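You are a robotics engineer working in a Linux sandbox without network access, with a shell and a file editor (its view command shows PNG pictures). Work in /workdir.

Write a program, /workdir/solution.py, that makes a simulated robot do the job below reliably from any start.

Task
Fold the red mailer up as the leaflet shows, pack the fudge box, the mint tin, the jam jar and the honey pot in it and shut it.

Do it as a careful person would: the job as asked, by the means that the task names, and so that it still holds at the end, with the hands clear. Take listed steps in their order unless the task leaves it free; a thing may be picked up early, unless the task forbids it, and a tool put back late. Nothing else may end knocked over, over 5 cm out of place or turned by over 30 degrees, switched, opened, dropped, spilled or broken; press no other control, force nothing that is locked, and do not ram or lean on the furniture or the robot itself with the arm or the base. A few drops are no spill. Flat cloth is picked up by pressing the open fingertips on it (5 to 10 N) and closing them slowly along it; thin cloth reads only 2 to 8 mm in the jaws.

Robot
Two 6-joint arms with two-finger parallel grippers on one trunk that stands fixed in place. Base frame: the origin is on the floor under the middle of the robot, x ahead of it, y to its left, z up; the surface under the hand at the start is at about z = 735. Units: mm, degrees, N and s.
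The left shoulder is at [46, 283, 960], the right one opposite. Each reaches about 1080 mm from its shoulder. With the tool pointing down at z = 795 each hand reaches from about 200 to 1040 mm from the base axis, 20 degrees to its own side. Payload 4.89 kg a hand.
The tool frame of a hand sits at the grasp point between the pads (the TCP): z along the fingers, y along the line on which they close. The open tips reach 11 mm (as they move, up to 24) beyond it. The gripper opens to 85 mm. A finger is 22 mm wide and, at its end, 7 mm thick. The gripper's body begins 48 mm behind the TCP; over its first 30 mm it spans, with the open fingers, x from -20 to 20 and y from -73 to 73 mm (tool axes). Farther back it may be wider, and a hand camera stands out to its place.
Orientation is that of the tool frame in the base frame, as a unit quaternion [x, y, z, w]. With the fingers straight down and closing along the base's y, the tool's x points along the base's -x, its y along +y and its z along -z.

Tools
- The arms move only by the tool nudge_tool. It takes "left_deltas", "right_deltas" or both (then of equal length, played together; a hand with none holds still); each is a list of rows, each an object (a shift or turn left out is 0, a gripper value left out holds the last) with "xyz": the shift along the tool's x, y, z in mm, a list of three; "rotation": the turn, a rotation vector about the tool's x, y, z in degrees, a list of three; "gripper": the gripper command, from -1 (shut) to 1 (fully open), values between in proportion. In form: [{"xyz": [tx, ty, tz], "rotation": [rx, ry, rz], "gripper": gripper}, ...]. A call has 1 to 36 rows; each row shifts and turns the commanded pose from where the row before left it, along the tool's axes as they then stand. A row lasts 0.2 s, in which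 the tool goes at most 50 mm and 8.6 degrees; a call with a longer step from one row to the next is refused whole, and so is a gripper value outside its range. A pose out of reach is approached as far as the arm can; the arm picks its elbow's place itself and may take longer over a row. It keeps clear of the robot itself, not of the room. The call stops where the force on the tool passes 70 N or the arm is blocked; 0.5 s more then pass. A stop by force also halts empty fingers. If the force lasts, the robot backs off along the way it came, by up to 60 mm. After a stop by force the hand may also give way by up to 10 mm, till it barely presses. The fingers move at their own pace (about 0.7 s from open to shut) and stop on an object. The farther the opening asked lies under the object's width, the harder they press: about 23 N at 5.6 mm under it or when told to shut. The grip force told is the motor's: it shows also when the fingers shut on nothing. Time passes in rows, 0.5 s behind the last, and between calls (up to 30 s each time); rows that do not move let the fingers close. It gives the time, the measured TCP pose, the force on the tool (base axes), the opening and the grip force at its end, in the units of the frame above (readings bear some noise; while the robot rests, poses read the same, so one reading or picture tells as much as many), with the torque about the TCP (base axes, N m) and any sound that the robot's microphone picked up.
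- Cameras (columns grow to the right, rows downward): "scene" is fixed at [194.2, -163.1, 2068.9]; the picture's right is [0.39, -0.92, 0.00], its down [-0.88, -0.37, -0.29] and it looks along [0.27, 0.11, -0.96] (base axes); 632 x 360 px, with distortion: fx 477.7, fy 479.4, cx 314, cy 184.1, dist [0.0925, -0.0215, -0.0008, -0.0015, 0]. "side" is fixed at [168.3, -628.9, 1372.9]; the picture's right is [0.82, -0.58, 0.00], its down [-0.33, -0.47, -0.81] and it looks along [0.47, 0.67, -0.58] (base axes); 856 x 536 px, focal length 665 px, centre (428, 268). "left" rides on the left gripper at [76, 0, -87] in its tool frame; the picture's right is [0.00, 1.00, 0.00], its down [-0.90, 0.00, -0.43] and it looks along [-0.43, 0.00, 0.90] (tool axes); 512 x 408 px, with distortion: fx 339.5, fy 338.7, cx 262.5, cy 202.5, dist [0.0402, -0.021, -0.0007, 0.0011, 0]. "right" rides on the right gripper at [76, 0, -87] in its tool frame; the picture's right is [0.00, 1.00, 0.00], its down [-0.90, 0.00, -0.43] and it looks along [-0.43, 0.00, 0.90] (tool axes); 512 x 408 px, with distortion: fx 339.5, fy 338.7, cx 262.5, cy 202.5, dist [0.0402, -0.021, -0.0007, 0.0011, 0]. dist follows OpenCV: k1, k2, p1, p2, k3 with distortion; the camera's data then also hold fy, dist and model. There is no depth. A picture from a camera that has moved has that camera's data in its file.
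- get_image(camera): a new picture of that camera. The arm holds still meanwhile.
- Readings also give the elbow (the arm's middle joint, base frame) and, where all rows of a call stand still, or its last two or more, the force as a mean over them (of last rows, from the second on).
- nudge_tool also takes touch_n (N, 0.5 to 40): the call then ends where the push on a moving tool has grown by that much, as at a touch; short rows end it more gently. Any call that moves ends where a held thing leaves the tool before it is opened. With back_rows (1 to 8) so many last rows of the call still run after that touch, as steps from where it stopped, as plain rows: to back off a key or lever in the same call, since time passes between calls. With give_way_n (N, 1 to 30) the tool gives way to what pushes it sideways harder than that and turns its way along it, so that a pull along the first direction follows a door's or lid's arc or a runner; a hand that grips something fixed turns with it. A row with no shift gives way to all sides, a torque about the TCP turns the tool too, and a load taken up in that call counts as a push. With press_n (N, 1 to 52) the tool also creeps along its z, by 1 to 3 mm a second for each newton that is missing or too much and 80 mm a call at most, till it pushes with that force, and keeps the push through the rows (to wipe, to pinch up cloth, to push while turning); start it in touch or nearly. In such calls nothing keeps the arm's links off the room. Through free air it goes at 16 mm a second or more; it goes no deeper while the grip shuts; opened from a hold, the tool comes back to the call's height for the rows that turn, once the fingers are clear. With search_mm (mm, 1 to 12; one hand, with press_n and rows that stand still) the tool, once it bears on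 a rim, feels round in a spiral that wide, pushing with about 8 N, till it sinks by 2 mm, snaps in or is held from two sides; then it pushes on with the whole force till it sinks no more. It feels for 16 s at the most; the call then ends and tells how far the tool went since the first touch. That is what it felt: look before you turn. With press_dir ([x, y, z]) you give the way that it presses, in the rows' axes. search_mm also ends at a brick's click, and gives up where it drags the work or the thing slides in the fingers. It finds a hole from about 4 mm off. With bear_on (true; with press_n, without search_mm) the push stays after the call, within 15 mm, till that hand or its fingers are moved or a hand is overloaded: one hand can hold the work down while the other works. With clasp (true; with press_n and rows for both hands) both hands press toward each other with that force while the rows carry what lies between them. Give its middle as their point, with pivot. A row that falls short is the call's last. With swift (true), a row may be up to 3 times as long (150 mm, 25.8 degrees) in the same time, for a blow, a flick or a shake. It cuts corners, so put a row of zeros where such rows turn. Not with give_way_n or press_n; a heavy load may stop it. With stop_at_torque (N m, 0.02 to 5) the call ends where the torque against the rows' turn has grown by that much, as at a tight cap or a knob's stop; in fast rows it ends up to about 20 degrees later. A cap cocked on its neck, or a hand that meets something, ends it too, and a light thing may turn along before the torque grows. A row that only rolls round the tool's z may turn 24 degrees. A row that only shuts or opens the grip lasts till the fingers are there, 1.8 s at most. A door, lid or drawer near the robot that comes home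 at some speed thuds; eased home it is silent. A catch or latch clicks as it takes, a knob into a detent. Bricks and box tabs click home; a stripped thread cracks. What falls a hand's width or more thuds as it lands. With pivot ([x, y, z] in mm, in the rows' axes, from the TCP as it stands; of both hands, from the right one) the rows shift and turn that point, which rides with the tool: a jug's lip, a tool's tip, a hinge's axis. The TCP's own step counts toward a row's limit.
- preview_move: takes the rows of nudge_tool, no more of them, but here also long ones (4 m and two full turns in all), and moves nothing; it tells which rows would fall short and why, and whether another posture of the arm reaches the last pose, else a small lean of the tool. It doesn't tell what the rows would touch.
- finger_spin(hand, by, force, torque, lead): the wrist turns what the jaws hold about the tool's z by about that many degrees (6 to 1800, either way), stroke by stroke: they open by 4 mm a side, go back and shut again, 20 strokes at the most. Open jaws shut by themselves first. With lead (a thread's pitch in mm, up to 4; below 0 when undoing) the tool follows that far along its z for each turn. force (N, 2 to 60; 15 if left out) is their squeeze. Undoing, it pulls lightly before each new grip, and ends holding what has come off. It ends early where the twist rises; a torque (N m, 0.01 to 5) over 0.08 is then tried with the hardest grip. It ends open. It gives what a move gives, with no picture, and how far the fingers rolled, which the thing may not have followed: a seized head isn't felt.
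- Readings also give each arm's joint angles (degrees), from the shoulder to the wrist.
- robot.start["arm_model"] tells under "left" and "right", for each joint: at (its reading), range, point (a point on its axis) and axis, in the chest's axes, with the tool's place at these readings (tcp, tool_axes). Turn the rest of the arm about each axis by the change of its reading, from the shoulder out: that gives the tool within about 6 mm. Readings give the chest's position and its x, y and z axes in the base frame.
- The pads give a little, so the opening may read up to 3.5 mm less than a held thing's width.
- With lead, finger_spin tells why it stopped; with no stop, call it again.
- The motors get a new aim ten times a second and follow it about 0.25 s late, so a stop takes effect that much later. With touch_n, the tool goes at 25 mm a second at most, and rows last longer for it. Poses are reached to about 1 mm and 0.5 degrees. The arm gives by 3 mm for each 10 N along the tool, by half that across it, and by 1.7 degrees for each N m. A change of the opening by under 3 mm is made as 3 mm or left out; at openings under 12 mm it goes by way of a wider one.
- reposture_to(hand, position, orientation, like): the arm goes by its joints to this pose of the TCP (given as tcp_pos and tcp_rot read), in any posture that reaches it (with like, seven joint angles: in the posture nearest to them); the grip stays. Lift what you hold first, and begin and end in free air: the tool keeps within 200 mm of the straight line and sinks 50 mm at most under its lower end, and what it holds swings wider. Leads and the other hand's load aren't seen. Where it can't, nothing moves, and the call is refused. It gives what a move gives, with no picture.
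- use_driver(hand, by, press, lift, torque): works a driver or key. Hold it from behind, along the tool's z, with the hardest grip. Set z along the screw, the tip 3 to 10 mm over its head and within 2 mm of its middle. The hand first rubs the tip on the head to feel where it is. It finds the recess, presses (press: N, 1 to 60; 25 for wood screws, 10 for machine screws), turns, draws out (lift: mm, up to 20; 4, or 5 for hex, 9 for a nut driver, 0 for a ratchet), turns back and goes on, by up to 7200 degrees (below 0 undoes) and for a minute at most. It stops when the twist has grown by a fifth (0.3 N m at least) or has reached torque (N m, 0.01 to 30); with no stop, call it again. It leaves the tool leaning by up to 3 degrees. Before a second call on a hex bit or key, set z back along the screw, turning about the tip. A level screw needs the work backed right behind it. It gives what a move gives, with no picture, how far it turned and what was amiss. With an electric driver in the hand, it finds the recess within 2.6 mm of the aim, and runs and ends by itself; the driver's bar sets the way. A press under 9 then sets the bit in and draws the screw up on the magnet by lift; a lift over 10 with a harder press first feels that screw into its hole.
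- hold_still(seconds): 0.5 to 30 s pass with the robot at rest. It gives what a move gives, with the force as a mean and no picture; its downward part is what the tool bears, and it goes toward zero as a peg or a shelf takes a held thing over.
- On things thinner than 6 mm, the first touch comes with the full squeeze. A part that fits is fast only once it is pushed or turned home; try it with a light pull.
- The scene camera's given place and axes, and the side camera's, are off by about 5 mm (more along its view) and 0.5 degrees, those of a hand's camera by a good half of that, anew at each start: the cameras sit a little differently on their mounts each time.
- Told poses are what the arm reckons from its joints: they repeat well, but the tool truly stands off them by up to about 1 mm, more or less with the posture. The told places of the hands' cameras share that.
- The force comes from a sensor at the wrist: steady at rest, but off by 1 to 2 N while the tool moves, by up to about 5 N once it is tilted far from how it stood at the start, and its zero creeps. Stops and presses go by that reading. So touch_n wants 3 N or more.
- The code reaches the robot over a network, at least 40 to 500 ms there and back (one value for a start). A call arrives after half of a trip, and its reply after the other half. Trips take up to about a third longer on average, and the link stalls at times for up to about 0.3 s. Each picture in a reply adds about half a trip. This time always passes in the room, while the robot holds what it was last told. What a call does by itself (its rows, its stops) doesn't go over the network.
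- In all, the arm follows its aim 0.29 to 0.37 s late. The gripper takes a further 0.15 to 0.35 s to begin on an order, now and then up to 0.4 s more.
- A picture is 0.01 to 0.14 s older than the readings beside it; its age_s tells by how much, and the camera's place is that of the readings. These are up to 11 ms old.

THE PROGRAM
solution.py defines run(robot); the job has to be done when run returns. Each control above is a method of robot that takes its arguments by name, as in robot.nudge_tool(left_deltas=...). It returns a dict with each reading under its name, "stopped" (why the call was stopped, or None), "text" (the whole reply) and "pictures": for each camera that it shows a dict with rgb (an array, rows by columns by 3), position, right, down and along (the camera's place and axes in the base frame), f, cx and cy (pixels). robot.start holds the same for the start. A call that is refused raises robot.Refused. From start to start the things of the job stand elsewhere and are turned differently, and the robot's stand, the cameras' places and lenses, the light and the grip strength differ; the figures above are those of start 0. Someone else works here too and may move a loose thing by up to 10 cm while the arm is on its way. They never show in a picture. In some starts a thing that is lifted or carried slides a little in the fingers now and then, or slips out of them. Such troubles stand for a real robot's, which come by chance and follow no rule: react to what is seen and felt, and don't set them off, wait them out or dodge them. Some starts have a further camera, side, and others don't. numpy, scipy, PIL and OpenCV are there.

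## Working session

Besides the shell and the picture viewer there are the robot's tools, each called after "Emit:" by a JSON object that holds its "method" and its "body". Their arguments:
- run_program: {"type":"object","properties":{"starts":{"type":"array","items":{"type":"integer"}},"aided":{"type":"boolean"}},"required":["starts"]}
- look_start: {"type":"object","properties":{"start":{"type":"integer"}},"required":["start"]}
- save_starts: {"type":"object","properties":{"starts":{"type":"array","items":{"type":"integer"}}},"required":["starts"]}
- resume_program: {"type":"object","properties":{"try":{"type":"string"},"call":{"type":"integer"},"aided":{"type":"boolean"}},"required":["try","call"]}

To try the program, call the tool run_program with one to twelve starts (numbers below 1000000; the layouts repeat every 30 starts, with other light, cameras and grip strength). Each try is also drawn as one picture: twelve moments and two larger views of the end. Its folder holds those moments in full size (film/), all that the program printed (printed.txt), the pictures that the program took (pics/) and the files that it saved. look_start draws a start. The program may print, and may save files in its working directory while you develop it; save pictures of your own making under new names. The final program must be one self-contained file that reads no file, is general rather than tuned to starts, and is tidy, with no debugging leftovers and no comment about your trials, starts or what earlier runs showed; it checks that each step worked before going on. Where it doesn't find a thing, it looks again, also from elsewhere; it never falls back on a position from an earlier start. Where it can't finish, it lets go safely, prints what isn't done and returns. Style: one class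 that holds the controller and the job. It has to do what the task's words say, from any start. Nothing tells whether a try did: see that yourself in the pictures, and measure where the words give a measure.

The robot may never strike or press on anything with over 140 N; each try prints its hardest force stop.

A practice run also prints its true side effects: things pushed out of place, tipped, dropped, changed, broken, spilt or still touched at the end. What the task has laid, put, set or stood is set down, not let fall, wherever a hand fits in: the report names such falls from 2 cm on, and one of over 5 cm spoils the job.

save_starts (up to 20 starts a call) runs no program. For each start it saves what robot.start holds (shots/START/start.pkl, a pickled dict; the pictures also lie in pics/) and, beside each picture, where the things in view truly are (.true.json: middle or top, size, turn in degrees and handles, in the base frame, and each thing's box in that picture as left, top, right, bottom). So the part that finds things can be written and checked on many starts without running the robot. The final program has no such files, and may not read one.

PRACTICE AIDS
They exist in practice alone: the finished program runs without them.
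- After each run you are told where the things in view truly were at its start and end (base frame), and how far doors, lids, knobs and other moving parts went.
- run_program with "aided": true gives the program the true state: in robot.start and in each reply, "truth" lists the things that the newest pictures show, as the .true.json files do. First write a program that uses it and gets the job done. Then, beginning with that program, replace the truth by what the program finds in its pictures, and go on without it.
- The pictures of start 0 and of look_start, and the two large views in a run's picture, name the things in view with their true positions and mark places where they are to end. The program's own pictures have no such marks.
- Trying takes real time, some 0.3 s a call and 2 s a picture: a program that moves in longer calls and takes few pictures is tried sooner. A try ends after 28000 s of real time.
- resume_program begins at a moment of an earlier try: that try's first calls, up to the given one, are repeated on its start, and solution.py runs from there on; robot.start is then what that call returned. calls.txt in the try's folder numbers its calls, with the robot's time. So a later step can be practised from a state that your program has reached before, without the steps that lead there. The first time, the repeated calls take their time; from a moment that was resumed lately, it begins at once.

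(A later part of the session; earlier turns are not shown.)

```bash
cd /workdir && cat src/b_motion.py && cat dev/x11.py
```

```text
class MailerJob:
    def __init__(self, robot):
        self.robot = robot
        self.reading = dict(robot.start)
        self.box = np.zeros(3)  # x, y and heading of the mailer frame
        self.angles = dict.fromkeys(PANELS, 0.0)
        self.edge = self.leaflet = None  # base x of the table's front edge and of the leaflet's foot
        self.end = None  # base y of the table's left end
        self.spots = {}  # x, y and yaw of the treats that stand on the table
        self.mounts = {}
        self.aim = {}
        self.width = {side: float(self.read(side, "grip_width")) for side in HAND}
        for side in HAND:
            self.take_aim_from_reading(side)

    # ---------------------------------------------------------------- controller

    def read(self, side, name):
        return np.array(self.reading[f"{HAND[side]}_{name}"], float)

    def to_base(self, point):
        return turn_z(self.box[2]) @ point + [self.box[0], self.box[1], TABLE]

    def to_mailer(self, point):
        return turn_z(-self.box[2]) @ (point - np.array([self.box[0], self.box[1], TABLE]))

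    def force(self, side):
        """The force on a hand in the mailer frame, mirrored for the left hand."""
        return turn_z(-self.box[2]) @ self.read(side, "contact_force") * [side, 1, 1]

    def sag(self, side):
        """How far a hand stands off its aim, in the base frame."""
        return self.read(side, "tcp_pos") - self.aim[side][:3]

    def tip(self, side):
        """Where the point between the fingertips is, in the (mirrored) mailer frame."""
        reach = Rotation.from_quat(self.read(side, "tcp_rot")).apply([0.0, 0.0, tip_reach(self.width[side])])
        return self.to_mailer(self.read(side, "tcp_pos") + reach) * [side, 1, 1]

    def take_aim_from_reading(self, side):
        axes = Rotation.from_quat(self.read(side, "tcp_rot")).as_matrix()
        up = -axes[:2, 2]
        sine = np.hypot(*up)
        lean = up / max(sine, 1e-9) * np.degrees(np.arctan2(sine, -axes[2, 2]))
        twist = attitude(lean, 0.0).T @ axes
        yaw = -np.degrees(np.arctan2(twist[1, 0], twist[0, 0]))
        near = self.aim[side][5] if side in self.aim else 30.0 * side
        self.aim[side] = np.r_[self.read(side, "tcp_pos"), lean, near + wrap(yaw - near)]

    @staticmethod
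    def waypoint(point, lean=(0, 0), yaw=0.0, width=0.0, offset=None):
        """Base frame: the tool point `offset` (by default between the fingertips) lies at `point`."""
        offset = (0.0, 0.0, tip_reach(width)) if offset is None else offset
        return np.r_[point, lean, yaw, offset, width].astype(float)

    def at(self, side, point, lean=(0, 0), yaw=0.0, width=0.0, finger=0, back=0.0):
        """A waypoint in the mailer frame; finger = 1 or -1 puts that fingertip, `back` behind its pad, at the point."""
        lean = turn_z(self.box[2])[:2, :2] @ [side * lean[0], lean[1]]
        offset = (0.0, side * finger * (width / 2 + back), tip_reach(width))
        return self.waypoint(self.to_base(np.multiply(point, [side, 1, 1])), lean,
                             side * yaw + self.box[2] + 90.0, width, offset)

    def shifted(self, side, shift, width=None):
        """The present aim, moved by a shift in the (mirrored) mailer frame."""
        aim = self.aim[side]
        point = aim[:3] + turn_z(self.box[2]) @ np.multiply(shift, [side, 1, 1])
        return self.waypoint(point, aim[3:5], aim[5], self.width[side] if width is None else width, (0, 0, 0))

    def raised(self, side, height):
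        """The present aim, at least this high above the table."""
        return self.shifted(side, (0, 0, max(TABLE + height - self.aim[side][2], 0.0)))

    def interpolate(self, side, path, step, turn):
        """One TCP pose and opening for each row along a list of waypoints."""
        poses, last = [], self.aim[side]
        for goal in path:
            offset = goal[6:9]
            start = np.r_[last[:3] + attitude(last[3:5], last[5]) @ offset, last[3:]]
            change = goal[:6] - start
            angle = np.hypot(*change[3:5]) + abs(change[5])
            swing = np.radians(angle) * np.linalg.norm(offset)
            length = np.linalg.norm(change[:3])
            count = int(np.ceil(max(length / step, (length + swing) / 49.0, angle / turn, 1.0) - 1e-6))
            for part in np.arange(1, count + 1) / count:
                pose = start + part * change
                last = np.r_[pose[:3] - attitude(pose[3:5], pose[5]) @ offset, pose[3:]]
                poses.append(np.r_[last, goal[9]])
        return poses

    def rows(self, side, poses):
        rows, last = [], self.aim[side]
        for pose in poses:
            axes, new_axes = attitude(last[3:5], last[5]), attitude(pose[3:5], pose[5])
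            rows.append({"xyz": (axes.T @ (pose[:3] - last[:3])).tolist(),
                         "rotation": Rotation.from_matrix(axes.T @ new_axes).as_rotvec(degrees=True).tolist(),
                         "gripper": float(np.clip(pose[6] / 42.5 - 1.0, -1.0, 1.0))})
            last = pose
        return rows

    def move(self, paths, step=45.0, turn=8.5, carrying=False, **options):
        """Run the hands in `paths` through their waypoints; returns why the motion stopped, if it did."""
        poses = {side: self.interpolate(side, path, step, turn) for side, path in paths.items()}
        while any(poses.values()):
            count = min(36, max(map(len, poses.values())))
            batch = {side: (own + own[-1:] * count)[:count] for side, own in poses.items() if own}
            reply = self.robot.nudge_tool(**options, **{
                f"{HAND[side]}_deltas": self.rows(side, own) for side, own in batch.items()})
            self.reading.update(reply)
            stopped, short = reply["stopped"], "short by" in reply["text"]
            for side, own in batch.items():
                self.aim[side], self.width[side] = own[-1][:6], own[-1][6]
                short |= "press_n" not in options and np.linalg.norm(self.sag(side)) > 32.0
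            if stopped or short or "press_n" in options:
                for side in batch:
                    self.take_aim_from_reading(side)
            if short and not stopped:
                raise OutOfReach("a hand fell short of its aim")
            if not stopped:
                poses = {side: own[count:] for side, own in poses.items()}
            elif "left the tool" in stopped and not carrying:
                # Empty fingers that spring back from a push look like a lost load: go on.
                row = re.search(r"row (\d+)", stopped)
                done = int(row.group(1)) if row else count
                for side, own in batch.items():
                    rest = [np.r_[pose[:6], 0, 0, 0, pose[6]] for pose in poses[side][done - 1:] or own[-1:]]
                    poses[side] = self.interpolate(side, rest, 49.0, 8.55)
            elif "left the tool" in stopped or "touch_n" in options:
                return stopped
            else:
                raise Trouble(stopped)
        return None

    def free_move(self, paths, **options):
        """A motion that ends in free air, where the reading shows what the arm is really told."""
        stopped = self.move(paths, **options)
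        for side in paths:
            if np.linalg.norm(self.sag(side)) > 2.0:
                self.take_aim_from_reading(side)
        return stopped

    def press(self, paths, force, direction=(0, 0, -1), **options):
        """Run waypoints while pushing with a set force along a (mirrored) mailer-frame direction."""
        side = next(iter(paths))
        along = turn_z(self.box[2]) @ np.multiply(direction, [side, 1, 1])
        in_tool = attitude(self.aim[side][3:5], self.aim[side][5]).T @ along
        return self.move(paths, press_n=force, press_dir=in_tool.tolist(), **options)

    def wait(self, seconds):
        self.reading.update(self.robot.hold_still(seconds=seconds))

    def pause(self, side, rows=3):
        """Waypoints that keep a hand still, so that its fingers and its force reading settle."""
        return [self.shifted(side, (0, 0, 0))] * rows
def state145(j):
    j.box=np.array([495.06, -72.74, -93.58]); j.angles={'base': 0.0, 'front': 89.8, 'back': 88.3, 'lid': 0.8, 'tuck': 3.1, ('front ear', 1): 85.8, ('front ear', -1): 84.9, ('back ear', 1): 92.8, ('back ear', -1): 93.5, ('wing', 1): 91.8, ('wing', -1): 92.1, ('outer', 1): 89.0, ('outer', -1): 88.5, ('top', 1): 94.4, ('top', -1): 95.7, ('inner', 1): 91.2, ('inner', -1): 90.6}
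    j.mounts={k:np.array(v) for k,v in {'right': [-1.137, -0.355, 0.063, 0.149, -0.39, 0.168], 'left': [2.448, -0.161, -3.131, -0.061, -0.491, 0.239]}.items()}
def where(j,label):
    keep=j.box.copy(); j.quiet=True; j.truth(label,cams=('scene',)); j.box=keep
def experiment(j):
    state145(j); j.both=True; j.verbose=True
    j.rest(); where(j,'before'); j.hold_wall(RIGHT); where(j,'held')
    for _ in range(2): j.wait(3.0); j.move({LEFT:j.pause(LEFT,1)})
    m=j.move
    def chunks(paths,**k):
        (d,p),=paths.items()
        if len(p)<8: return m(paths,**k)
        for i in range(0,len(p),4): r=m({d:p[i:i+4]},**k)
        return r
    j.move=chunks
    j.crease_tuck(LEFT); where(j,'creased')
    j.tuck_in(LEFT); where(j,'tucked')
```

```bash
cd /workdir && cat src/a_head.py src/d_look.py src/d_slide.py
```

```text
"""Fold the red mailer, pack the four treats in it and shut it.

Mailer frame: the origin is on the table under the middle of the base, x runs to
the robot's right along the box, y towards the lid and z up. Motions are written
for the right hand and mirrored in x for the left one.
"""
import re
from collections import namedtuple
from contextlib import suppress

import cv2
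import numpy as np
from scipy.spatial import cKDTree
from scipy.spatial.transform import Rotation

RIGHT, LEFT = 1, -1
HAND = {RIGHT: "right", LEFT: "left"}
POINTING_DOWN = np.diag([-1.0, 1.0, -1.0])
HAND_CAMERA, SIGHT = np.array([76.0, 0.0, -87.0]), 17.0
TABLE, CARD, FINGER = 735.0, 3.0, 7.5
HALF_LENGTH, HALF_DEPTH, WALL = 98.0, 61.5, 63.5
BLANK_MIDDLE = np.array([0.0, 65.0, 0.0])
# The hand's yaw, the tilt and length of its line of sight, and how far to its own side it aims.
CALIBRATION_VIEWS = [(90, 35, 430, 0), (130, 16, 330, 60), (20, 25, 400, 0), (-50, 16, 260, 110)]
# Pairs of opposite corners by which the flat blank can be slid.
CAGE_CORNERS = [(far, near) for far in ((82.5, 301.0), (229.5, 57.0)) for near in ((-229.5, -57.0), (-152.5, -121.5))]

# Treat: its width in the jaws, its height, the size of the white on its top, how high the fingertips hold it,
# its place in the box and the hand's lean.
Treat = namedtuple("Treat", "width height label grip place lean")
TREATS = {
    "fudge box": Treat(70.0, 22.0, (70.0, 42.0), 7.0, (16.0, -26.0), 0.0),
    "mint tin": Treat(49.0, 24.0, (34.0, 22.0), 9.0, (-26.0, 29.0), 20.0),
    "jam jar": Treat(42.0, 36.0, (29.0, 29.0), 20.0, (35.0, 30.0), 20.0),
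    "honey pot": Treat(42.0, 36.0, (29.0, 29.0), 23.5, (-45.0, -24.0), 0.0),
}
# Fit: the mailer's pose and folds, the cameras' offsets, and for each view the edge points confirmed and expected.
Fit = namedtuple("Fit", "box angles mounts confirmed expected")


def symmetric(half):
    return half + [(-x, y) for x, y in half[::-1]]


# Panel: its parent, a point on its crease, the direction in which it leaves the crease, and its outline.
PANELS = {
    "base": (None, None, None, symmetric([(98.2, -61.5), (98.2, 61.5)])),
    "front": ("base", (0, -61.5), (0, -1),
              symmetric([(0, -113.5), (8, -117), (11, -124.7), (95, -124.7), (95, -61.5)])),
    "back": ("base", (0, 61.5), (0, 1), symmetric([(95, 61.5), (95, 124.5)])),
    "lid": ("back", (0, 124.5), (0, 1), symmetric([(87, 124.5), (87, 244)])),
    "tuck": ("lid", (0, 244), (0, 1), symmetric([(82.5, 244), (82.5, 281), (80, 291), (73, 298.5), (63, 301)])),
}
SIDE_PANELS = {
    "front ear": ("front", 95.0, [(95, -64), (150, -64), (152.5, -67), (152.5, -106), (127, -121), (95, -123)]),
    "back ear": ("back", 95.0, [(95, 123), (127, 121), (152.5, 106), (152.5, 67), (150, 64), (95, 64)]),
    "wing": ("lid", 87.0,
             [(87, 239), (141.3, 218.6), (141.3, 177), (131.3, 161), (117, 141.5), (100.7, 129), (87, 127)]),
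    "outer": ("base", 98.2, [(98.2, 63), (161.3, 63), (161.3, -63), (98.2, -63)]),
    "top": ("outer", 161.3, [(161.3, 58.5), (168.1, 58.5), (168.1, -58.5), (161.3, -58.5)]),
    "inner": ("top", 168.1, [(168.1, 58.5), (229.5, 56), (229.5, -56), (168.1, -58.5)]),
}
PANELS.update({(name, side): ((parent, side) if parent in SIDE_PANELS else parent, (side * crease, 0), (side, 0),
                              [(side * x, y) for x, y in outline[::side]])
               for name, (parent, crease, outline) in SIDE_PANELS.items() for side in HAND})


class Trouble(Exception):
    """A motion or a step did not work."""


class OutOfReach(Trouble):
    """A hand fell short of its aim."""


def sind(angle):
    return np.sin(np.radians(angle))


def cosd(angle):
    return np.cos(np.radians(angle))


def wrap(angle):
    return (angle + 180.0) % 360.0 - 180.0


def turn_z(angle):
    c, s = cosd(angle), sind(angle)
    return np.array([[c, -s, 0.0], [s, c, 0.0], [0.0, 0.0, 1.0]])


def placed(points, pose):
    """Base-frame x and y of mailer-frame points, the mailer lying at `pose`."""
    return np.asarray(points) @ turn_z(pose[2])[:2, :2].T + pose[:2]


def attitude(lean, yaw):
    """Tool axes of a hand turned by yaw about the vertical, its wrist leaning towards `lean`."""
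    swing = Rotation.from_rotvec(np.radians([-lean[1], lean[0], 0.0])).as_matrix()
    return swing @ turn_z(yaw) @ POINTING_DOWN


def gap(points, others):
    """The least distance between two sets of points."""
    return np.linalg.norm(points[:, None] - others[None], axis=2).min(initial=np.inf)


def arm_span(side, spots):
    """How far spots lie from the upright axis of an arm."""
    return np.linalg.norm(np.asarray(spots)[..., :2] - [60.0, -420.0 * side], axis=-1)


def tip_reach(width):
    """How far the fingertips stand beyond the TCP at this opening."""
    return np.sqrt(57.5 ** 2 - (width / 2 - 5.5) ** 2) - 33.0


def panel_frames(angles):
    """For each panel, the rotation and shift that take its points on the flat blank to where the folds put them."""
    frames = {"base": (np.eye(3), np.zeros(3))}
    for name, (parent, crease, outward, _) in PANELS.items():
        if parent:
            cross = np.array([[0, 0, -outward[0]], [0, 0, -outward[1]], [*outward, 0]], float)
            angle = angles.get(name, 0.0)
            fold = np.eye(3) + sind(angle) * cross + (1.0 - cosd(angle)) * cross @ cross
            pivot = np.array([*crease, CARD / 2])
            turn, shift = frames[parent]
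            frames[name] = (turn @ fold, turn @ (pivot - fold @ pivot) + shift)
    return frames


def outline_points():
    """Points along each panel's outline, with the outline's direction and outward normal (none at the corners)."""
    points, panels = [], []
    for number, (*_, outline) in enumerate(PANELS.values()):
        corners = np.c_[outline, np.zeros(len(outline))]
        sense = np.sign(np.cross(corners, np.roll(corners, -1, axis=0))[:, 2].sum())
        for start, end in zip(corners, np.roll(corners, -1, axis=0)):
            length = np.linalg.norm(end - start)
            along = (end - start) / max(length, 1e-9)
            outward = sense * np.cross(along, [0, 0, 1])
            points.append(np.r_[start, np.zeros(6)])
            points += [np.r_[start + part * along, along, outward] for part in np.arange(4.0, length - 3.0, 6.0)]
        panels += [number] * (len(points) - len(panels))
    return np.array(points), np.array(panels)


OUTLINE, OUTLINE_PANEL = outline_points()

    # ---------------------------------------------------------------- looking

    def looking(self, spot, yaw, tilt, distance):
        """A hand whose camera sees a spot on the table from `distance`, `tilt` off the vertical, past its fingers."""
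        lean = turn_z(yaw)[:2, :2] @ [SIGHT - tilt, 0.0]
        offset = HAND_CAMERA + distance * np.array([-sind(SIGHT), 0.0, cosd(SIGHT)])
        return self.waypoint(np.r_[spot, TABLE] - attitude(lean, yaw) @ offset, lean, yaw, 85, (0, 0, 0))

    def look(self, paths):
        """Run the hands through their waypoints and take a picture with each."""
        with suppress(OutOfReach):
            self.free_move({side: path + path[-1:] for side, path in paths.items()})
        return [remounted(make_view(self.robot.get_image(camera=HAND[side])["pictures"][HAND[side]], HAND[side]),
                          self.mounts) for side in paths]

    def overview(self, side, x=480.0):
        return self.looking((x, -side * 345.0), 0, np.interp(x, [480, 720], [10, 20]), 520)

    def survey(self):
        """Views of the far and the near half of the table."""
        return [view for x in (720.0, 480.0) for view in self.look({side: [self.overview(side, x)] for side in HAND})]

    def find_things(self):
        """Find the blank, learn from it how the hand cameras sit, then find the table's limits and the treats."""
        for _ in range(3):
            views = self.survey()
            self.box = fit_mailer(views, search_blank(views), self.angles).box
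            middle = self.to_base(BLANK_MIDDLE)[:2]
            for side in HAND:
                for yaw, tilt, distance, aside in CALIBRATION_VIEWS:
                    views += self.look({side: [self.looking(middle - [0, side * aside], side * yaw, tilt, distance)]})
                self.free_move({side: [self.overview(side)]})
            fit = fit_mailer(views, self.box, self.angles, cameras=list(HAND.values()))
            if fit.confirmed.sum() > 600 and np.all(fit.confirmed > 0.7 * fit.expected - 10):
                break
        else:
            raise Trouble("the flat mailer was not found")
        self.box, self.mounts = fit.box, fit.mounts
        views = [remounted(view, self.mounts) for view in views]
        self.edge = find_table_edge(views[2:4])
        self.end, self.leaflet = find_table_end(views[:4], self.edge), find_leaflet(views[:4], self.edge)
        self.note_treats(views)
        for name in TREATS:
            if name not in self.spots:
                self.seek(name)

    def sightings(self, views, name):
        """The places on the table at which the views show a treat."""
        return [place for view in views for place in find_treat(view, name)
                if self.edge + 20.0 < place[0] < self.leaflet + 60.0 and place[1] < self.end - 20.0]

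    def note_treats(self, views):
        """Note each treat at the place on which most views agree; from afar one jar may pass for the other."""
        seen = [(name, place) for name in TREATS for place in self.sightings(views, name)]

        def votes(name, place):
            return sum(1.0 if other == name else 0.4 * (TREATS[other].label == TREATS[name].label)
                       for other, near in seen if np.hypot(*(near - place)[:2]) < 15.0)

        candidates = [(name, place) for name in TREATS for _, place in seen]
        for name, place in sorted(candidates, key=lambda candidate: -votes(*candidate)):
            if name not in self.spots and votes(name, place) and self.is_vacant(place):
                self.spots[name] = place

    def is_vacant(self, place):
        return all(np.hypot(*(place - spot)[:2]) > 25.0 for spot in self.spots.values())

    def follow_treats(self, views):
        """Where the views show a treat at a new place, seek it and its like from close by."""
        moved = {TREATS[name].label for name in TREATS if any(map(self.is_vacant, self.sightings(views, name)))}
        for name in TREATS:
            if TREATS[name].label in moved:
                self.seek(name)

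    def side_of(self, spot):
        return LEFT if spot[1] > self.box[1] else RIGHT

    def seek(self, name):
        """See a treat from close by: at its last place, else round about it, else anywhere on the table."""
        last = [self.spots[name][:2]] if name in self.spots else []
        sides = sorted(HAND, key=lambda side: side * sum(spot[1] for spot in last))
        stations = [(spot, distance) for spot in last for distance in (290, 440)] + [
            ((self.edge + x, min(-side * y, self.end - 200.0)), 440)
            for side in sides for x, y in ((120, 430), (330, 430), (300, 240), (100, 240))]
        for _ in range(16):
            spot, distance = stations.pop(0)
            side = self.side_of(spot)
            # Near its own shoulder or the wall, the hand looks from the middle of the table.
            turn = max(np.interp(arm_span(side, spot) - distance / 2, [270, 330], [90, 0]),
                       np.interp(self.end - spot[1], [130, 180], [75, 0]))
            pose = self.looking(spot, -side * turn, 26, distance)
            places = self.sightings(self.look({side: [self.raised(side, 130.0), pose]}), name)
            if places:
                place = min(places, key=lambda place: np.hypot(*(place[:2] - spot)))
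                if distance < 300 and np.hypot(*(place[:2] - spot)) < 60.0:
                    self.spots[name] = place
                    return
                stations.insert(0, (place[:2], 290))
            if not stations:
                break
        raise Trouble(f"the {name} was not found")

    def side_views(self, middle, tilt=25.0):
        """The mailer, seen by each hand from its own side of a point on it."""
        middle, distance = self.to_base(middle)[:2], 490.0 * cosd(tilt - 25.0)
        return self.look({side: [self.looking(middle - [0, side * 70.0], side * 90, tilt, distance)] for side in HAND})

    def find_blank(self):
        """Measure the flat blank's pose; where it is not as expected, search the table for it."""
        for _ in range(3):
            views = self.side_views(BLANK_MIDDLE)
            fit = fit_mailer(views, self.box, self.angles)
            if fit.confirmed.sum() > max(0.8 * fit.expected.sum(), 150):
                self.box = fit.box
                return views
            self.box = search_blank(self.survey())
        raise Trouble("the flat mailer was lost from sight")

    def inspect(self, wanted, tilt=25.0):
        """Measure the mailer's pose and folds; `wanted` gives the range for each fold that was just worked on."""
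        views = self.side_views([0.0, -15.0, 0.0], tilt)
        wanted = {**{wall: (self.angles[wall],) * 2 for wall in ("back", "front")}, **wanted}
        loose = [name for name in PANELS if name in wanted or abs(self.angles[name]) > 1.0]
        fits = []
        for roam in (18.0, 120.0):
            fits.append(fit_mailer(views, *scan_mailer(views, self.box, self.angles, wanted, roam), loose))
            if fits[-1].confirmed.sum() > 0.8 * fits[-1].expected.sum():
                break
        fit = max(fits, key=lambda fit: fit.confirmed.sum())
        if fit.confirmed.sum() < 0.4 * fit.expected.sum():
            raise Trouble("the mailer was lost from sight")
        self.box, self.angles = fit.box, fit.angles

    # ---------------------------------------------------------------- lining the blank up

    def work_place(self):
        """Where the blank is folded: square to the robot, its front wall reaching over the table's edge."""
        far = np.interp(self.edge, [400, 490], [0, 1])
        return np.array([self.edge + 105.0 - 20.0 * far, min(-60.0 * far, self.end - 600.0), -90.0])

    def box_distance(self):
        """The base x at which the mailer is folded on, once its front wall stands."""
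        return max(self.work_place()[0], min(self.edge + 225.0, 515.0))

    def blank_path(self):
        """Poses of the blank on its way to the work place; for a large turn it first goes to where there is room."""
        goal = self.work_place()
        turn = wrap(goal[2] - self.box[2])
        stops = [np.r_[self.to_base(BLANK_MIDDLE)[:2], self.box[2]],
                 np.r_[goal[:2] + (turn_z(goal[2]) @ BLANK_MIDDLE)[:2], self.box[2] + turn]]
        if abs(turn) > 25.0:
            room = [min(self.edge + 215.0, self.leaflet - 270.0), goal[1]]
            stops[1:1] = [np.r_[room, self.box[2]], np.r_[room, self.box[2] + turn]]
        path = [stops[0]]
        for start, end in zip(stops, stops[1:]):
            steps = int(max(abs(end[2] - start[2]) / 4.0, np.hypot(*(end - start)[:2]) / 18.0))
            path += list(np.linspace(start, end, 2 + steps)[1:])
        if len(path) == 2:
            # The blank has some play between the fingers, so a short stroke has to overshoot.
            path[1] += 0.7 * (path[1] - path[0])
        return [pose - turn_z(pose[2]) @ BLANK_MIDDLE for pose in path]

    def cage_stroke(self, path):
        """The two opposite corners by which the hands can take the blank farthest along a path, and that part of it."""
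        def merit(corners):
            left, right = (np.array([placed(corners[side], pose) for pose in path]) for side in (LEFT, RIGHT))
            slant = np.abs(np.degrees(np.arctan2(*(left - right).T)))
            fine = ((slant < 56) & (np.minimum(left, right)[:, 0] > self.edge + 20)
                    & (np.maximum(left, right)[:, 0] < self.leaflet - 55)
                    & (np.maximum(arm_span(LEFT, left), arm_span(RIGHT, right)) < 880))
            count = int(np.cumprod(fine).sum())
            return count, -slant[:max(count, 1)].max()

        corners = max(({side: (flip * a[0], a[1]), -side: (flip * b[0], b[1])}
                       for a, b in CAGE_CORNERS for flip in (1, -1) for side in HAND), key=merit)
        return corners, path[:max(merit(corners)[0], 2)]

    def slide_blank(self):
        """One stroke: the flat blank is caged by two opposite corners, each between open fingertips, and slid along."""
        corners, path = self.cage_stroke(self.blank_path())
        midway = (path[0][2] + path[-1][2]) / 2

        def cage(side, pose, gap, height, width=58.0):
            outward = np.sign(corners[side])
            diagonal = np.degrees(np.arctan2(*outward[::-1])) + midway
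            yaw = 30.0 * side + wrap(2 * (diagonal - 30.0 * side)) / 2 + pose[2] - midway
            spot = placed(corners[side] + outward * (gap - 18.0 / np.sqrt(2)), pose)
            return self.waypoint(np.r_[spot, TABLE + height], (0, 0), yaw, width)

        fit = fit_mailer(self.look({side: [cage(side, path[0], 6, 120, 85)] for side in HAND}), self.box, self.angles)
        if fit.confirmed.sum() < 0.6 * fit.expected.sum() or np.hypot(*(fit.box - self.box)[:2]) > 5.0:
            return
        self.free_move({side: [cage(side, path[0], 6, height) for height in (40, 12)] for side in HAND})
        low = {side: -0.7 - self.sag(side)[2] for side in HAND}
        self.move({side: [cage(side, path[0], 6, 3)] + [cage(side, path[0], 6, low[side])] * 2
                   + [cage(side, pose, 1.0, low[side]) for pose in path + path[-1:]] for side in HAND}, step=25.0)
        self.free_move({side: [cage(side, path[-1], 5, height) for height in (3, 100)] for side in HAND})
        self.box = np.r_[path[-1][:2], wrap(path[-1][2])]

    def room_at(self, spots):
        """How far spots on the table lie from all that the sliding blank and the folding hands will sweep."""
        path, goal = self.blank_path(), self.work_place()
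        corners = [(flip * x, y) for pair in CAGE_CORNERS for x, y in pair for flip in (1, -1)]
        card, fingers = (cKDTree(np.concatenate([placed(points, pose) for pose in path])).query(spots)[0]
                         for points in (OUTLINE[:, :2], corners))
        y, x = np.abs(spots - goal[:2]).T
        hands = np.maximum(x - 345.0, y - 110.0 - self.box_distance() + goal[0])
        return np.minimum.reduce([card - 20.0, fingers - 45.0, hands, x - 225.0])

    def treats_in_way(self):
        return [name for name, spot in self.spots.items()
                if self.room_at(spot[None, :2])[0] < TREATS[name].width / 2 + 4.0]

    def clear_way(self):
        """Set the treats that are in the way aside, the outermost first."""
        for name in sorted(self.treats_in_way(), key=lambda name: -abs(self.spots[name][1] - self.box[1])):
            others = [spot[:2] for other, spot in self.spots.items() if other != name]
            spots = grid(np.arange(self.edge + 70.0, min(self.edge + 400.0, 820.0), 15.0),
                         np.arange(-530.0, min(self.end - 150.0, 501.0), 15.0), 0.0).reshape(-1, 3)[:, :2]
            room = np.minimum.reduce([self.room_at(spots) - 55.0, cKDTree(others).query(spots)[0] - 115.0,
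                                      arm_span(self.side_of(self.spots[name]), spots) - 410.0])
            distance = np.hypot(*(spots - self.spots[name][:2]).T)
            self.shift_treat(name, spots[np.argmin(distance - 8.0 * np.minimum(room, 0.0))])

    def line_up_blank(self):
        for _ in range(12):
            self.attempt(self.clear_way)
            self.follow_treats(self.find_blank())
            if self.treats_in_way():
                continue
            x, y, turn = self.box - self.work_place()
            if abs(x) < 11.0 and self.box[0] < self.edge + 111.0 and abs(y) < 15.0 and abs(wrap(turn)) < 2.5:
                return
            self.attempt(self.slide_blank)
        raise Trouble("the blank could not be slid to the table's edge")
```

```bash
cd /workdir && cat src/e_fold.py src/f_pack.py; ls runs | tail -20
```

```text
    # ---------------------------------------------------------------- folding

    def hold(self, side, x, y, lean=(30, 0), yaw=90.0, width=70.0, force=22.0, top=CARD):
        """Pin the mailer down with two spread fingertips, the hand leaning away from the work."""
        touch = top + 11.0 * sind(np.hypot(*lean))
        self.free_move({side: [self.at(side, (x, y - short, touch + height), lean, yaw, width)
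                               for short, height in ((28, 90), (0, 35), (0, 12), (0, 3))]})
        self.press({side: self.pause(side, 6)}, force, bear_on=True)

    def hold_side_strip(self, side):
        self.hold(side, 195, -5, (30, 0), 90, 70, force=30)

    def hold_base(self, side):
        self.hold(side, 28, -5, (28, 0), 90, 24, force=32)

    def hold_wall(self, side):
        self.hold(side, 103, -8, (30, 0), 90, 60, force=32, top=59.0)

    def rest_pose(self, side):
        return self.at(side, (210, -10, 150), (10, 0), 45, 40)

    def rest(self):
        self.free_move({side: [self.rest_pose(side)] for side in HAND})

    def let_go(self, side):
        """Lift a holding hand straight up and take it to its own side."""
        self.free_move({side: [self.shifted(side, (0, 0, height)) for height in (8, 20, 95)] + [self.rest_pose(side)]})

    def lift_off(self, side):
        self.free_move({side: [self.shifted(side, shift) for shift in ((0, 0, 8), (2, 0, 20), (45, 0, 90))]})

    def against(self, side, point, facing, out=0.0, up=0.0, lean=0.0):
        """The shut fingers with their flat back against a point that faces `facing` (degrees from x)."""
        outward = np.array([cosd(facing), sind(facing), 0.0])
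        return self.at(side, np.r_[point, 0.0][:3] + out * outward + [0, 0, up], lean * outward[:2], abs(facing), 0,
                       -1 if facing < 0 else 1, FINGER)

    def pushing(self, side, crease, facing, angle, length, overlap, lean=0.0):
        """The shut fingers behind a flap that stands at `angle`, reaching `overlap` past its edge."""
        slope = max(angle, 90.0 - lean)
        out = length * cosd(angle) - overlap * cosd(slope) + CARD / 2 * sind(angle)
        up = length * sind(angle) - overlap * sind(slope) + CARD / 2 * (1 - cosd(angle))
        return self.against(side, crease, facing, out, up, lean)

    def touch_down(self, side):
        """Set the fingertips lightly on the table just below them."""
        free = self.force(side)[2]
        for push in (4.0, 4.5, 5.5, 7.0, 9.0):
            self.press({side: self.pause(side, 5)}, max(push + free, 1.0))
            if self.force(side)[2] > free + 2.5:
                return
        raise Trouble("the fingers did not meet the table")

    def raise_edge(self, side, edge, facing, radius, angle, overhang=0.0):
        """Push the shut fingertips against a flat flap's outer edge and swing it up by friction.

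        Where the edge overhangs the table, the fingertips reach that far below it.
        """
        outward = np.array([cosd(facing), sind(facing), 0.0])
        self.free_move({side: [self.against(side, edge, facing, *spot)
                               for spot in ((7 if overhang else -25, 85), (7, 30), (7, 12), (7, 3 - overhang))]})
        if not overhang:
            self.touch_down(side)
        self.move({side: [self.shifted(side, -4 * outward + [0, 0, 0.5])]})
        while self.force(side) @ outward < 10.5:
            if (self.tip(side)[:2] - edge) @ outward[:2] < FINGER - 10:
                raise Trouble("the fingers found no edge to push on")
            self.press({side: self.pause(side, 6)}, 13.0, -outward)
        start = self.tip(side) - FINGER * outward
        angles = np.linspace(0, angle, 14)
        radii = radius - np.interp(angles, [0, 15, 45], [0, 0.5, 3.5])
        arc = [self.against(side, start, facing, part * cosd(turn) - radius, part * sind(turn))
               for turn, part in zip(angles, radii)]
        self.move({side: arc[1:] + arc[-1:] * (1 if overhang else 10)})
        if not overhang:
            self.free_move({side: arc[::-2][:3] + [self.against(side, start, facing, 0, 0.75 * radius),
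                                                   self.against(side, start, facing, -15, radius + 10)]})

    def crease(self, side, path, depth):
        """Push a wall over along a path and bear down on it, so that it springs back to upright."""
        self.move({side: path + [path[-1] - np.eye(10)[2] * depth * part for part in (0.3, 0.6, 1, 1, 1)]})
        self.wait(6.0)
        self.move({side: path[:-4:-1]})

    def lift_lid(self):
        """Raise the tuck flap and carry the straight lid up by it, so that only the back wall's crease bends."""
        def carry(angle, width=0.0, up=0.0):
            lean = np.interp(angle, [60, 120], [0, 8])
            radius = 182.5 + np.interp(angle, [0, 30], [0, 0.7])
            point = (55, HALF_DEPTH + radius * cosd(angle) - 24 * sind(lean),
                     CARD / 2 + radius * sind(angle) + 24 * cosd(lean) + up)
            return np.r_[self.at(RIGHT, point, (6, -lean), 90)[:9], width]

        self.hold(LEFT, 32, 175, (35, 0), 90, 76, force=42)
        if self.angles["tuck"] < 30.0:
            self.raise_edge(RIGHT, (45, 301), 90, 57, 72)
        self.free_move({RIGHT: [self.at(RIGHT, (55, 264, height), (6, 0), 90, 70) for height in (70, 70, 70, 70, 14)]})
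        self.move({RIGHT: [carry(0, 70)] * 2 + [carry(0, 30)] * 2 + [carry(0)] * 5}, step=10.0)
        if self.read(RIGHT, "grip_width") < 1.2:
            raise Trouble("the fingers missed the tuck flap")
        self.lift_off(LEFT)
        self.hold_side_strip(LEFT)
        self.move({RIGHT: [carry(angle) for angle in [*range(3, 31, 4), *range(35, 121, 5)]]}, carrying=True)
        self.move({RIGHT: [carry(angle) for angle in range(112, 71, -8)]}, carrying=True)
        self.free_move({RIGHT: [carry(72, 50)] * 3 + [carry(72, 50, 55)]})

    def fold_back_wall(self):
        """Lift the lid, then push it over from behind till it lies on the base."""
        def push(angle, overlap=30.0):
            lean = np.interp(overlap, [30, 190], [20, 6])
            return self.pushing(RIGHT, (30, HALF_DEPTH), 90, angle, 239.5, overlap, lean)

        if self.angles["back"] < 45.0:
            self.lift_lid()
        else:
            self.hold_side_strip(LEFT)
        self.move({RIGHT: [self.at(RIGHT, point, (6, lean), 90)
                           for point, lean in (((55, 195, 255), 0), ((40, 240, 195), 12), ((30, 250, 130), 12))]})
        path = [push(angle) for angle in range(48, 121, 6)] + [push(124, overlap) for overlap in range(30, 191, 20)]
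        self.move({RIGHT: path})
        self.crease(RIGHT, [push(angle, 190) for angle in (131, 138, 145, 152)], 12.0)
        self.free_move({RIGHT: path[:4:-1]})
        self.free_move({RIGHT: [self.shifted(RIGHT, (0, 10, 50)), self.at(RIGHT, (220, 60, 270), (10, 0), 90)]})
        self.let_go(LEFT)

    def pull_to_edge(self):
        """Where the flat front wall has come to lie short of the table's edge, drag the mailer back by its base."""
        for _ in range(3):
            if self.to_base([24.0, -125.0, 0.0])[0] < self.edge - 7.0:
                return
            distance = self.work_place()[0] - self.box[0]
            self.hold(LEFT, 28, -10, (28, 0), 90, 62)
            self.press({LEFT: [self.shifted(LEFT, (0, distance, 0))]}, 22.0, step=6.0)
            self.box[:2] = self.to_base([0.0, distance, 0.0])[:2]
            self.let_go(LEFT)
            self.inspect({})
            self.rest()
        raise Trouble("the mailer could not be drawn back to the table's edge")

    def fold_front_wall(self):
        """Lift the wall by its overhanging edge, then push it over till it lies on the base."""
        def push(angle):
            return self.pushing(RIGHT, (24, -HALF_DEPTH), -90, angle, WALL, np.interp(angle, [60, 120], [18, 12]),
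                                np.interp(angle, [30, 90], [0, 6]))

        self.rest()
        if self.angles["front"] < 20.0:
            self.pull_to_edge()
            self.hold(LEFT, 28, -10, (28, 0), 90, 62, force=42)
            self.free_move({RIGHT: [self.at(RIGHT, (150, -120, 110), (0, 0), 90)]})
            self.raise_edge(RIGHT, (24, -125), -90, WALL, 62, overhang=18.0)
            self.free_move({RIGHT: [push(angle) for angle in (54, 42, 28)]})
            self.lift_off(LEFT)
        else:
            self.free_move({RIGHT: [push(20) + np.eye(10)[2] * height for height in (90, 0)]})
        self.hold_side_strip(LEFT)
        self.crease(RIGHT, [push(angle) for angle in range(35, 148, 8)], 20.0)
        self.free_move({RIGHT: [push(angle) for angle in range(140, 79, -12)]})
        self.free_move({RIGHT: [self.shifted(RIGHT, (0, -5, 50)), self.rest_pose(RIGHT)]})
        self.let_go(LEFT)

    def push_back(self):
        """Where the mailer lies too near the robot for the leaning hands, push it away by its front wall."""
        distance = self.box_distance() - self.box[0]
        if distance > 30.0:
            def behind(y, z):
                return self.at(RIGHT, (0, y - HALF_DEPTH - 14.0, z), (0, -8), 0, 85)

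            self.free_move({RIGHT: [self.rest_pose(RIGHT), behind(-25, 100), behind(-25, 10)]})
            self.free_move({RIGHT: [behind(distance, 10)]}, step=10.0)
            self.free_move({RIGHT: [behind(distance - 20, 10), behind(distance - 25, 100)]})
            self.box[:2] = self.to_base([0.0, distance, 0.0])[:2]
            self.free_move({RIGHT: [self.rest_pose(RIGHT)]})
            self.inspect({})

    def fold_ears(self, side):
        self.rest()
        self.hold_base(-side)
        for end, ear in ((1, "back ear"), (-1, "front ear")):
            if self.angles[ear, side] < 70.0:
                self.fold_ear(side, end)
        if side == LEFT:
            self.straighten_front_wall(side)
        self.free_move({side: [self.shifted(side, (20, 0, 10)), self.rest_pose(side)]})
        self.let_go(-side)

    def fold_ear(self, side, end):
        """Sweep the shut fingertips round the crease of the front (end = -1) or back (end = 1) ear.

        The fingers sink as they go, so that their drag keeps the wall upright.
        """
        def behind(turn, gap=0.0, out=0.0, up=0.0):
            off = CARD / 2 + FINGER * abs(sind(turn)) + 11.0 * abs(cosd(turn)) + gap
            point = (95.0 + 42.0 * cosd(turn) + off * sind(turn) + out,
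                     end * (HALF_DEPTH + 1.5 - 42.0 * sind(turn) + off * cosd(turn)),
                     np.interp(turn, [0, 80, 168], [24, 26, 10]) + up)
            lean = (np.interp(turn, [20, 120], [45, 15]), np.interp(turn, [0, 90], [0, -18])) if end > 0 else (15, 0)
            return self.at(side, point, lean)

        self.free_move({side: [behind(-25, 12, 65, 80), behind(-25, 12, 50, 15), behind(-25, 12)]})
        self.move({side: [behind(turn) for turn in np.linspace(-20, 168, 20)]})
        self.wait(4.0)
        self.free_move({side: [behind(turn, up=-0.2 * (168 - turn)) for turn in (150, 130, 110, 85)]
                        + [behind(85, up=75)]})

    def straighten_front_wall(self, side):
        path = [self.pushing(side, (55, -HALF_DEPTH), -90, angle, WALL, 14, 6)
                for angle in (68, 78, 86, 92, 94, 94, 94)]
        above = path[0] + np.eye(10)[2] * 50
        self.free_move({side: [above, path[0]]})
        self.free_move({side: path + path[3::-1] + [above]})

    def prop_back_wall(self, side):
        """Bring a hand round behind the lid and push it till the back wall is upright."""
        def push(angle):
            return self.pushing(side, (35, HALF_DEPTH), 90, angle, 239.5, 30, 20)

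        self.free_move({side: [self.shifted(side, (0, 0, height)) for height in (8, 20, 95)]
                        + [self.at(side, (150, -10, 190), (20, 0), 90), self.at(side, (170, 40, 275), (10, 10), 90),
                           self.at(side, (110, 175, 250), (0, 20), 90), push(60)]})
        self.move({side: [push(angle) for angle in (66, 72, 78, 84, 88, 92, 94, 94)]})

    def stand_side(self, side):
        """Bend the inner wall up, then stand the outer wall up by it, the jaws opening round the roll.

        A strip that is already partly folded is taken up where it stands.
        """
        def lifting(outer, roll, out=0.0, up=0.0):
            turns = outer + np.array([0.0, 7.0, max(roll, rolled), max(roll, rolled) - 90.0])
            lengths = np.array([63.1, 6.8, 29.0, CARD / 2])
            point = (HALF_LENGTH + lengths @ cosd(turns) + out, -8, CARD / 2 + lengths @ sind(turns) + up)
            lean, width = np.interp(outer, [30, 60], [45, 38]), np.interp(outer, [30, 50], [0, 42])
            return self.at(side, point, (lean, -6), 0, width, 1, FINGER)

        stood = min(self.angles["outer", side], 70.0)
        rolled = min(self.angles["top", side] + self.angles["inner", side], 100.0)
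        if stood + rolled < 20.0:
            self.raise_edge(side, (229.5, 0), 0, 65, 70)
        stages = [(0, 30), (0, 40), (2, 50), (6, 60)]
        stages += [(outer, 66) for outer in (*range(12, 31, 6), *range(32, 61, 2), *range(64, 85, 4))]
        stages = [(outer, roll) for outer, roll in stages if outer > stood - 10.0]
        self.free_move({side: [lifting(*stages[0], out, up) for out, up in ((50, 55), (45, 0), (20, 0))]})
        self.move({side: [lifting(*stage) for stage in stages]}, step=8.0)

    def roll_side(self, side, prop):
        """With one finger behind the outer wall, roll the inner wall down with the other."""
        def rolling(width, height, lean, x=101.5):
            return [self.at(side, (x, 15, height + 1.5), (lean, -15), 0, width, -1)] * 3

        for stage in ((36, 52, 30), (36, 47, 20)):
            self.move({side: rolling(*stage)}, step=4.0)
        if prop:
            self.prop_back_wall(-side)
        for stage in ((38, 42, 13), (38, 36, 9), (32, 30, 5), (25, 26, 2), (18, 24, 0), (15, 22, 0, 100.5)):
            self.move({side: rolling(*stage)}, step=4.0)

    def seat_tabs(self, side):
        """Bear on the top of the double wall with the palm and work the jaws till the tabs click into their slots."""
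        self.move({side: [self.at(side, (93.0, 14, 28), (0, -38), 0, 15)]}, step=6.0, turn=4.0)
        self.move({side: [self.at(side, (94.3, 14, 16), (0, -38), 0, 14)] * 3}, step=4.0)
        for force in (26.0, 29.0, 32.0, 35.0, 39.0, 43.0):
            deeper = np.clip((force - self.force(side)[2]) / 2.4, 0.0, 9.0)
            for shift, width in ((-deeper, 14), (0, 0)):
                self.move({side: [self.shifted(side, (0, 0, shift), width)] * 5})
                if "click" in self.reading["text"]:
                    return
        raise Trouble("the tabs did not click")

    def fold_side(self, side):
        """Roll a side strip into a double wall over its ears; for the first one, the other hand props the back wall."""
        first = self.angles["outer", -side] < 45.0
        self.rest()
        (self.hold_base if first else self.hold_wall)(-side)
        self.stand_side(side)
        self.roll_side(side, first)
        self.seat_tabs(side)
        if first:
            self.free_move({-side: [self.shifted(-side, (0, 50, 0)), self.shifted(-side, (60, 90, 60)),
                                    self.at(-side, (220, 60, 270), (10, 0), 90)]})
        self.free_move({side: [self.at(side, (92, 14, 20), (0, -38), 0, 24)] * 4
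                        + [self.at(side, (92, 0, 95), (0, -38), 0, 24), self.rest_pose(side)]})
        if not first:
            self.let_go(-side)

    # ---------------------------------------------------------------- packing

    def holding(self, treat, spot, yaw, height, width):
        """The jaws round a treat whose foot is `height` above a spot on the table."""
        lean = turn_z(yaw)[:2, :2] @ [-treat.lean, 0.0]
        point = np.r_[spot[:2], TABLE + height + treat.grip + 7.0 * cosd(treat.lean)]
        return self.waypoint(point, lean, yaw, width, (0.0, 0.0, tip_reach(treat.width) - 7.0))

    def holds(self, side, treat):
        return abs(self.read(side, "grip_width") - treat.width + 1.5) < 5.5

    def grasp_yaw(self, name, treat):
        """The yaw that keeps the hand clear of other treats, the mailer, the arm's own shoulder and the wall."""
        spot = self.spots[name]
        side = self.side_of(spot)
        card = place_points(OUTLINE[:, :3], OUTLINE_PANEL, self.box, self.angles)
        neighbours = np.reshape([other[:2] for key, other in self.spots.items() if key != name], (-1, 2))

        def room(yaw):
            pose = np.r_[spot[:2], yaw]
            fingers = placed([(0, 48), (0, -48)], pose)
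            body = placed([(0, 70), (0, -70), (-85, 0), (-130 * sind(treat.lean) - 85, 0)], pose)
            wrist = placed((-265.0 * sind(treat.lean), 0), pose)
            return min(0.0, gap(fingers, neighbours) - 70.0, gap(body, card[card[:, 2] > TABLE + 20.0, :2]) - 35.0,
                       arm_span(side, wrist) - 375.0, 3.0 * (self.end - wrist[1] - 150.0))

        yaws = wrap(spot[2] + np.array([-90.0, 90.0])) if name == "fudge box" else np.arange(-120.0, 121.0, 15.0)
        return max((yaw for yaw in yaws if abs(yaw) < 140.0), key=lambda yaw: room(yaw) - 0.05 * abs(yaw + side * 5.0))

    def pick(self, name, treat):
        """Take a treat off the table, after a last look from just above it; returns the hand and its yaw."""
        for _ in range(5):
            self.seek(name)
            spot, yaw = self.spots[name], self.grasp_yaw(name, treat)
            side = self.side_of(spot)
            view, = self.look({side: [self.holding(treat, spot, yaw, height, 85) for height in (110, 50)]})
            if not any(np.hypot(*(place - spot)[:2]) < 5.0 for place in find_treat(view, name)):
                continue
            self.move({side: [self.holding(treat, spot, yaw, 34, 85)]})
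            if not self.move({side: [self.holding(treat, spot, yaw, 0, 85)]}, touch_n=8.0):
                self.move({side: [self.holding(treat, spot, yaw, 0, 0)] * 3})
                lift = [self.holding(treat, spot, yaw, height, 0) for height in (6, 15)]
                if not self.move({side: lift}, carrying=True) and self.holds(side, treat):
                    return side, yaw
            self.free_move({side: [self.shifted(side, (0, 0, 0), 85)] * 4 + [self.holding(treat, spot, yaw, 60, 85)]})
        raise Trouble(f"the {name} could not be picked up")

    def set_down(self, side, treat, spot, yaw, floor):
        """Lower a treat till it stands, open the fingers a little and lift them off it."""
        self.move({side: [self.holding(treat, spot, yaw, floor - 1.5, 0)]}, step=5.0, carrying=True, touch_n=5.0)
        self.free_move({side: [self.shifted(side, (0, 0, 0), treat.width + 8)] * 2})
        self.free_move({side: [self.holding(treat, spot, yaw, height, treat.width + 8) for height in (20, 45, 75)]})

    def carry(self, name, treat, side, stops, floor):
        """Carry a treat through (spot, yaw, height) stops and set it down; notes where it was last in the fingers."""
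        try:
            lost = self.move({side: [self.holding(treat, *stop, 0) for stop in stops]}, carrying=True)
            spot, yaw, _ = stops[-1]
        except Trouble:
            lost, spot, yaw = None, self.aim[side][:2], self.aim[side][5]
        if lost or not self.holds(side, treat):
            print(f"The {name} slipped out of the fingers.")
            spot = self.aim[side][:2]
            self.free_move({side: [self.shifted(side, (0, 0, 60), treat.width + 8)]})
        else:
            self.set_down(side, treat, spot, yaw, floor)
        self.spots[name] = np.r_[spot, yaw + 90.0]

    def shift_treat(self, name, goal):
        """Move a treat to another spot on the table."""
        treat = TREATS[name]._replace(lean=0.0)
        side, yaw = self.pick(name, treat)
        self.carry(name, treat, side, [(self.spots[name], yaw, 48), (goal, 0, 48), (goal, 0, 48), (goal, 0, 15)], 0.0)
        self.free_move({side: [self.raised(side, 130.0), self.overview(side)]})

    def look_inside(self, side):
        """The points of the box's floor (mailer frame) that something stands on."""
        view, = self.look({side: [self.rest_pose(side)] * bool(abs(self.tip(side)[0]) > 70.0)
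                           + [self.at(side, (30, -30, 170), (0, -10), 0, 85), self.looking(self.box[:2], 0, 12, 380)]})
        self.free_move({side: [self.at(side, (210, -20, 280), (0, 0), 0, 85), self.rest_pose(side)]})
        fit = fit_mailer([view], self.box, self.angles, ["front", "back", "lid", "tuck"])
        if fit.confirmed.sum() < 0.5 * fit.expected.sum() or np.abs(fit.box - self.box).max() > 9.0:
            self.inspect({})
        points = grid(np.arange(-84.0, 85.0), np.arange(-52.0, 53.0), 24.0) - [0.0, 0.0, TABLE]
        pixels = project(view, points @ turn_z(self.box[2]).T + self.to_base(np.zeros(3)))
        covered = np.uint8(sample(view["red"], pixels) < 0)
        return points[cv2.morphologyEx(covered, cv2.MORPH_OPEN, np.ones((9, 9))) > 0, :2]

    def free_place(self, name, covered):
        """The treat with its own place in the box or, where another has come to lie there, the nearest free one."""
        def cost(treat):
            x, y = np.abs(covered - treat.place).T
            return (np.sum(np.hypot(x, y) < treat.width / 2) + 0.2 * np.sum((x < treat.width / 2 + 10.0) & (y < 11.0))
                    + 5.0 * np.hypot(*np.subtract(treat.place, own.place)))

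        own = TREATS[name]
        shifts = np.linspace(-1.0, 1.0, 31) * (66.0 - own.width / 2)
        others = [own._replace(place=(x, y), lean=lean) for x in shifts for y, lean in ((-25.0, 0.0), (30.0, 20.0))]
        return min([own] + others, key=cost)

    def put_in(self, name, treat):
        """Carry a treat round the front of the open lid and set it down at its place in the box."""
        side, yaw = self.pick(name, treat)
        start, along = self.to_mailer(np.r_[self.spots[name][:2], 0.0]), self.box[2] + 90.0
        out, gate, wall, inside, place = placed([(side * max(side * start[0], 230.0), start[1]), (side * 230.0, -15.0),
                                                 (side * 190.0, -15.0), (treat.place[0], -15.0), treat.place], self.box)
        stops = [(self.spots[name], yaw, 48), (out, yaw, 48), (gate, along, 48), (wall, along, 88), (inside, along, 88)]
        self.carry(name, treat, side, stops + [(place, along, height) for height in (70, 70, 45, CARD + 20)], CARD)

    def pack(self):
        """Pack the treats one by one; each counts as packed once more of the box's floor is seen to be covered."""
        covered = np.zeros((0, 2))
        for name in TREATS:
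            for _ in range(4):
                side, before = self.side_of(self.spots[name]), len(covered)
                self.attempt(self.put_in, name, self.free_place(name, covered))
                covered = self.look_inside(side)
                if len(covered) > before + 400:
                    del self.spots[name]
                    break
            else:
                raise Trouble(f"the {name} could not be put in the box")
064_start117
064_start90
064_start91
064_start96
064_start98
064_start99
065_start0
066_start120
066_start121
066_start122
066_start123
066_start124
066_start126
066_start129
066_start130
066_start132
066_start133
066_start143
066_start145
067_start145
```

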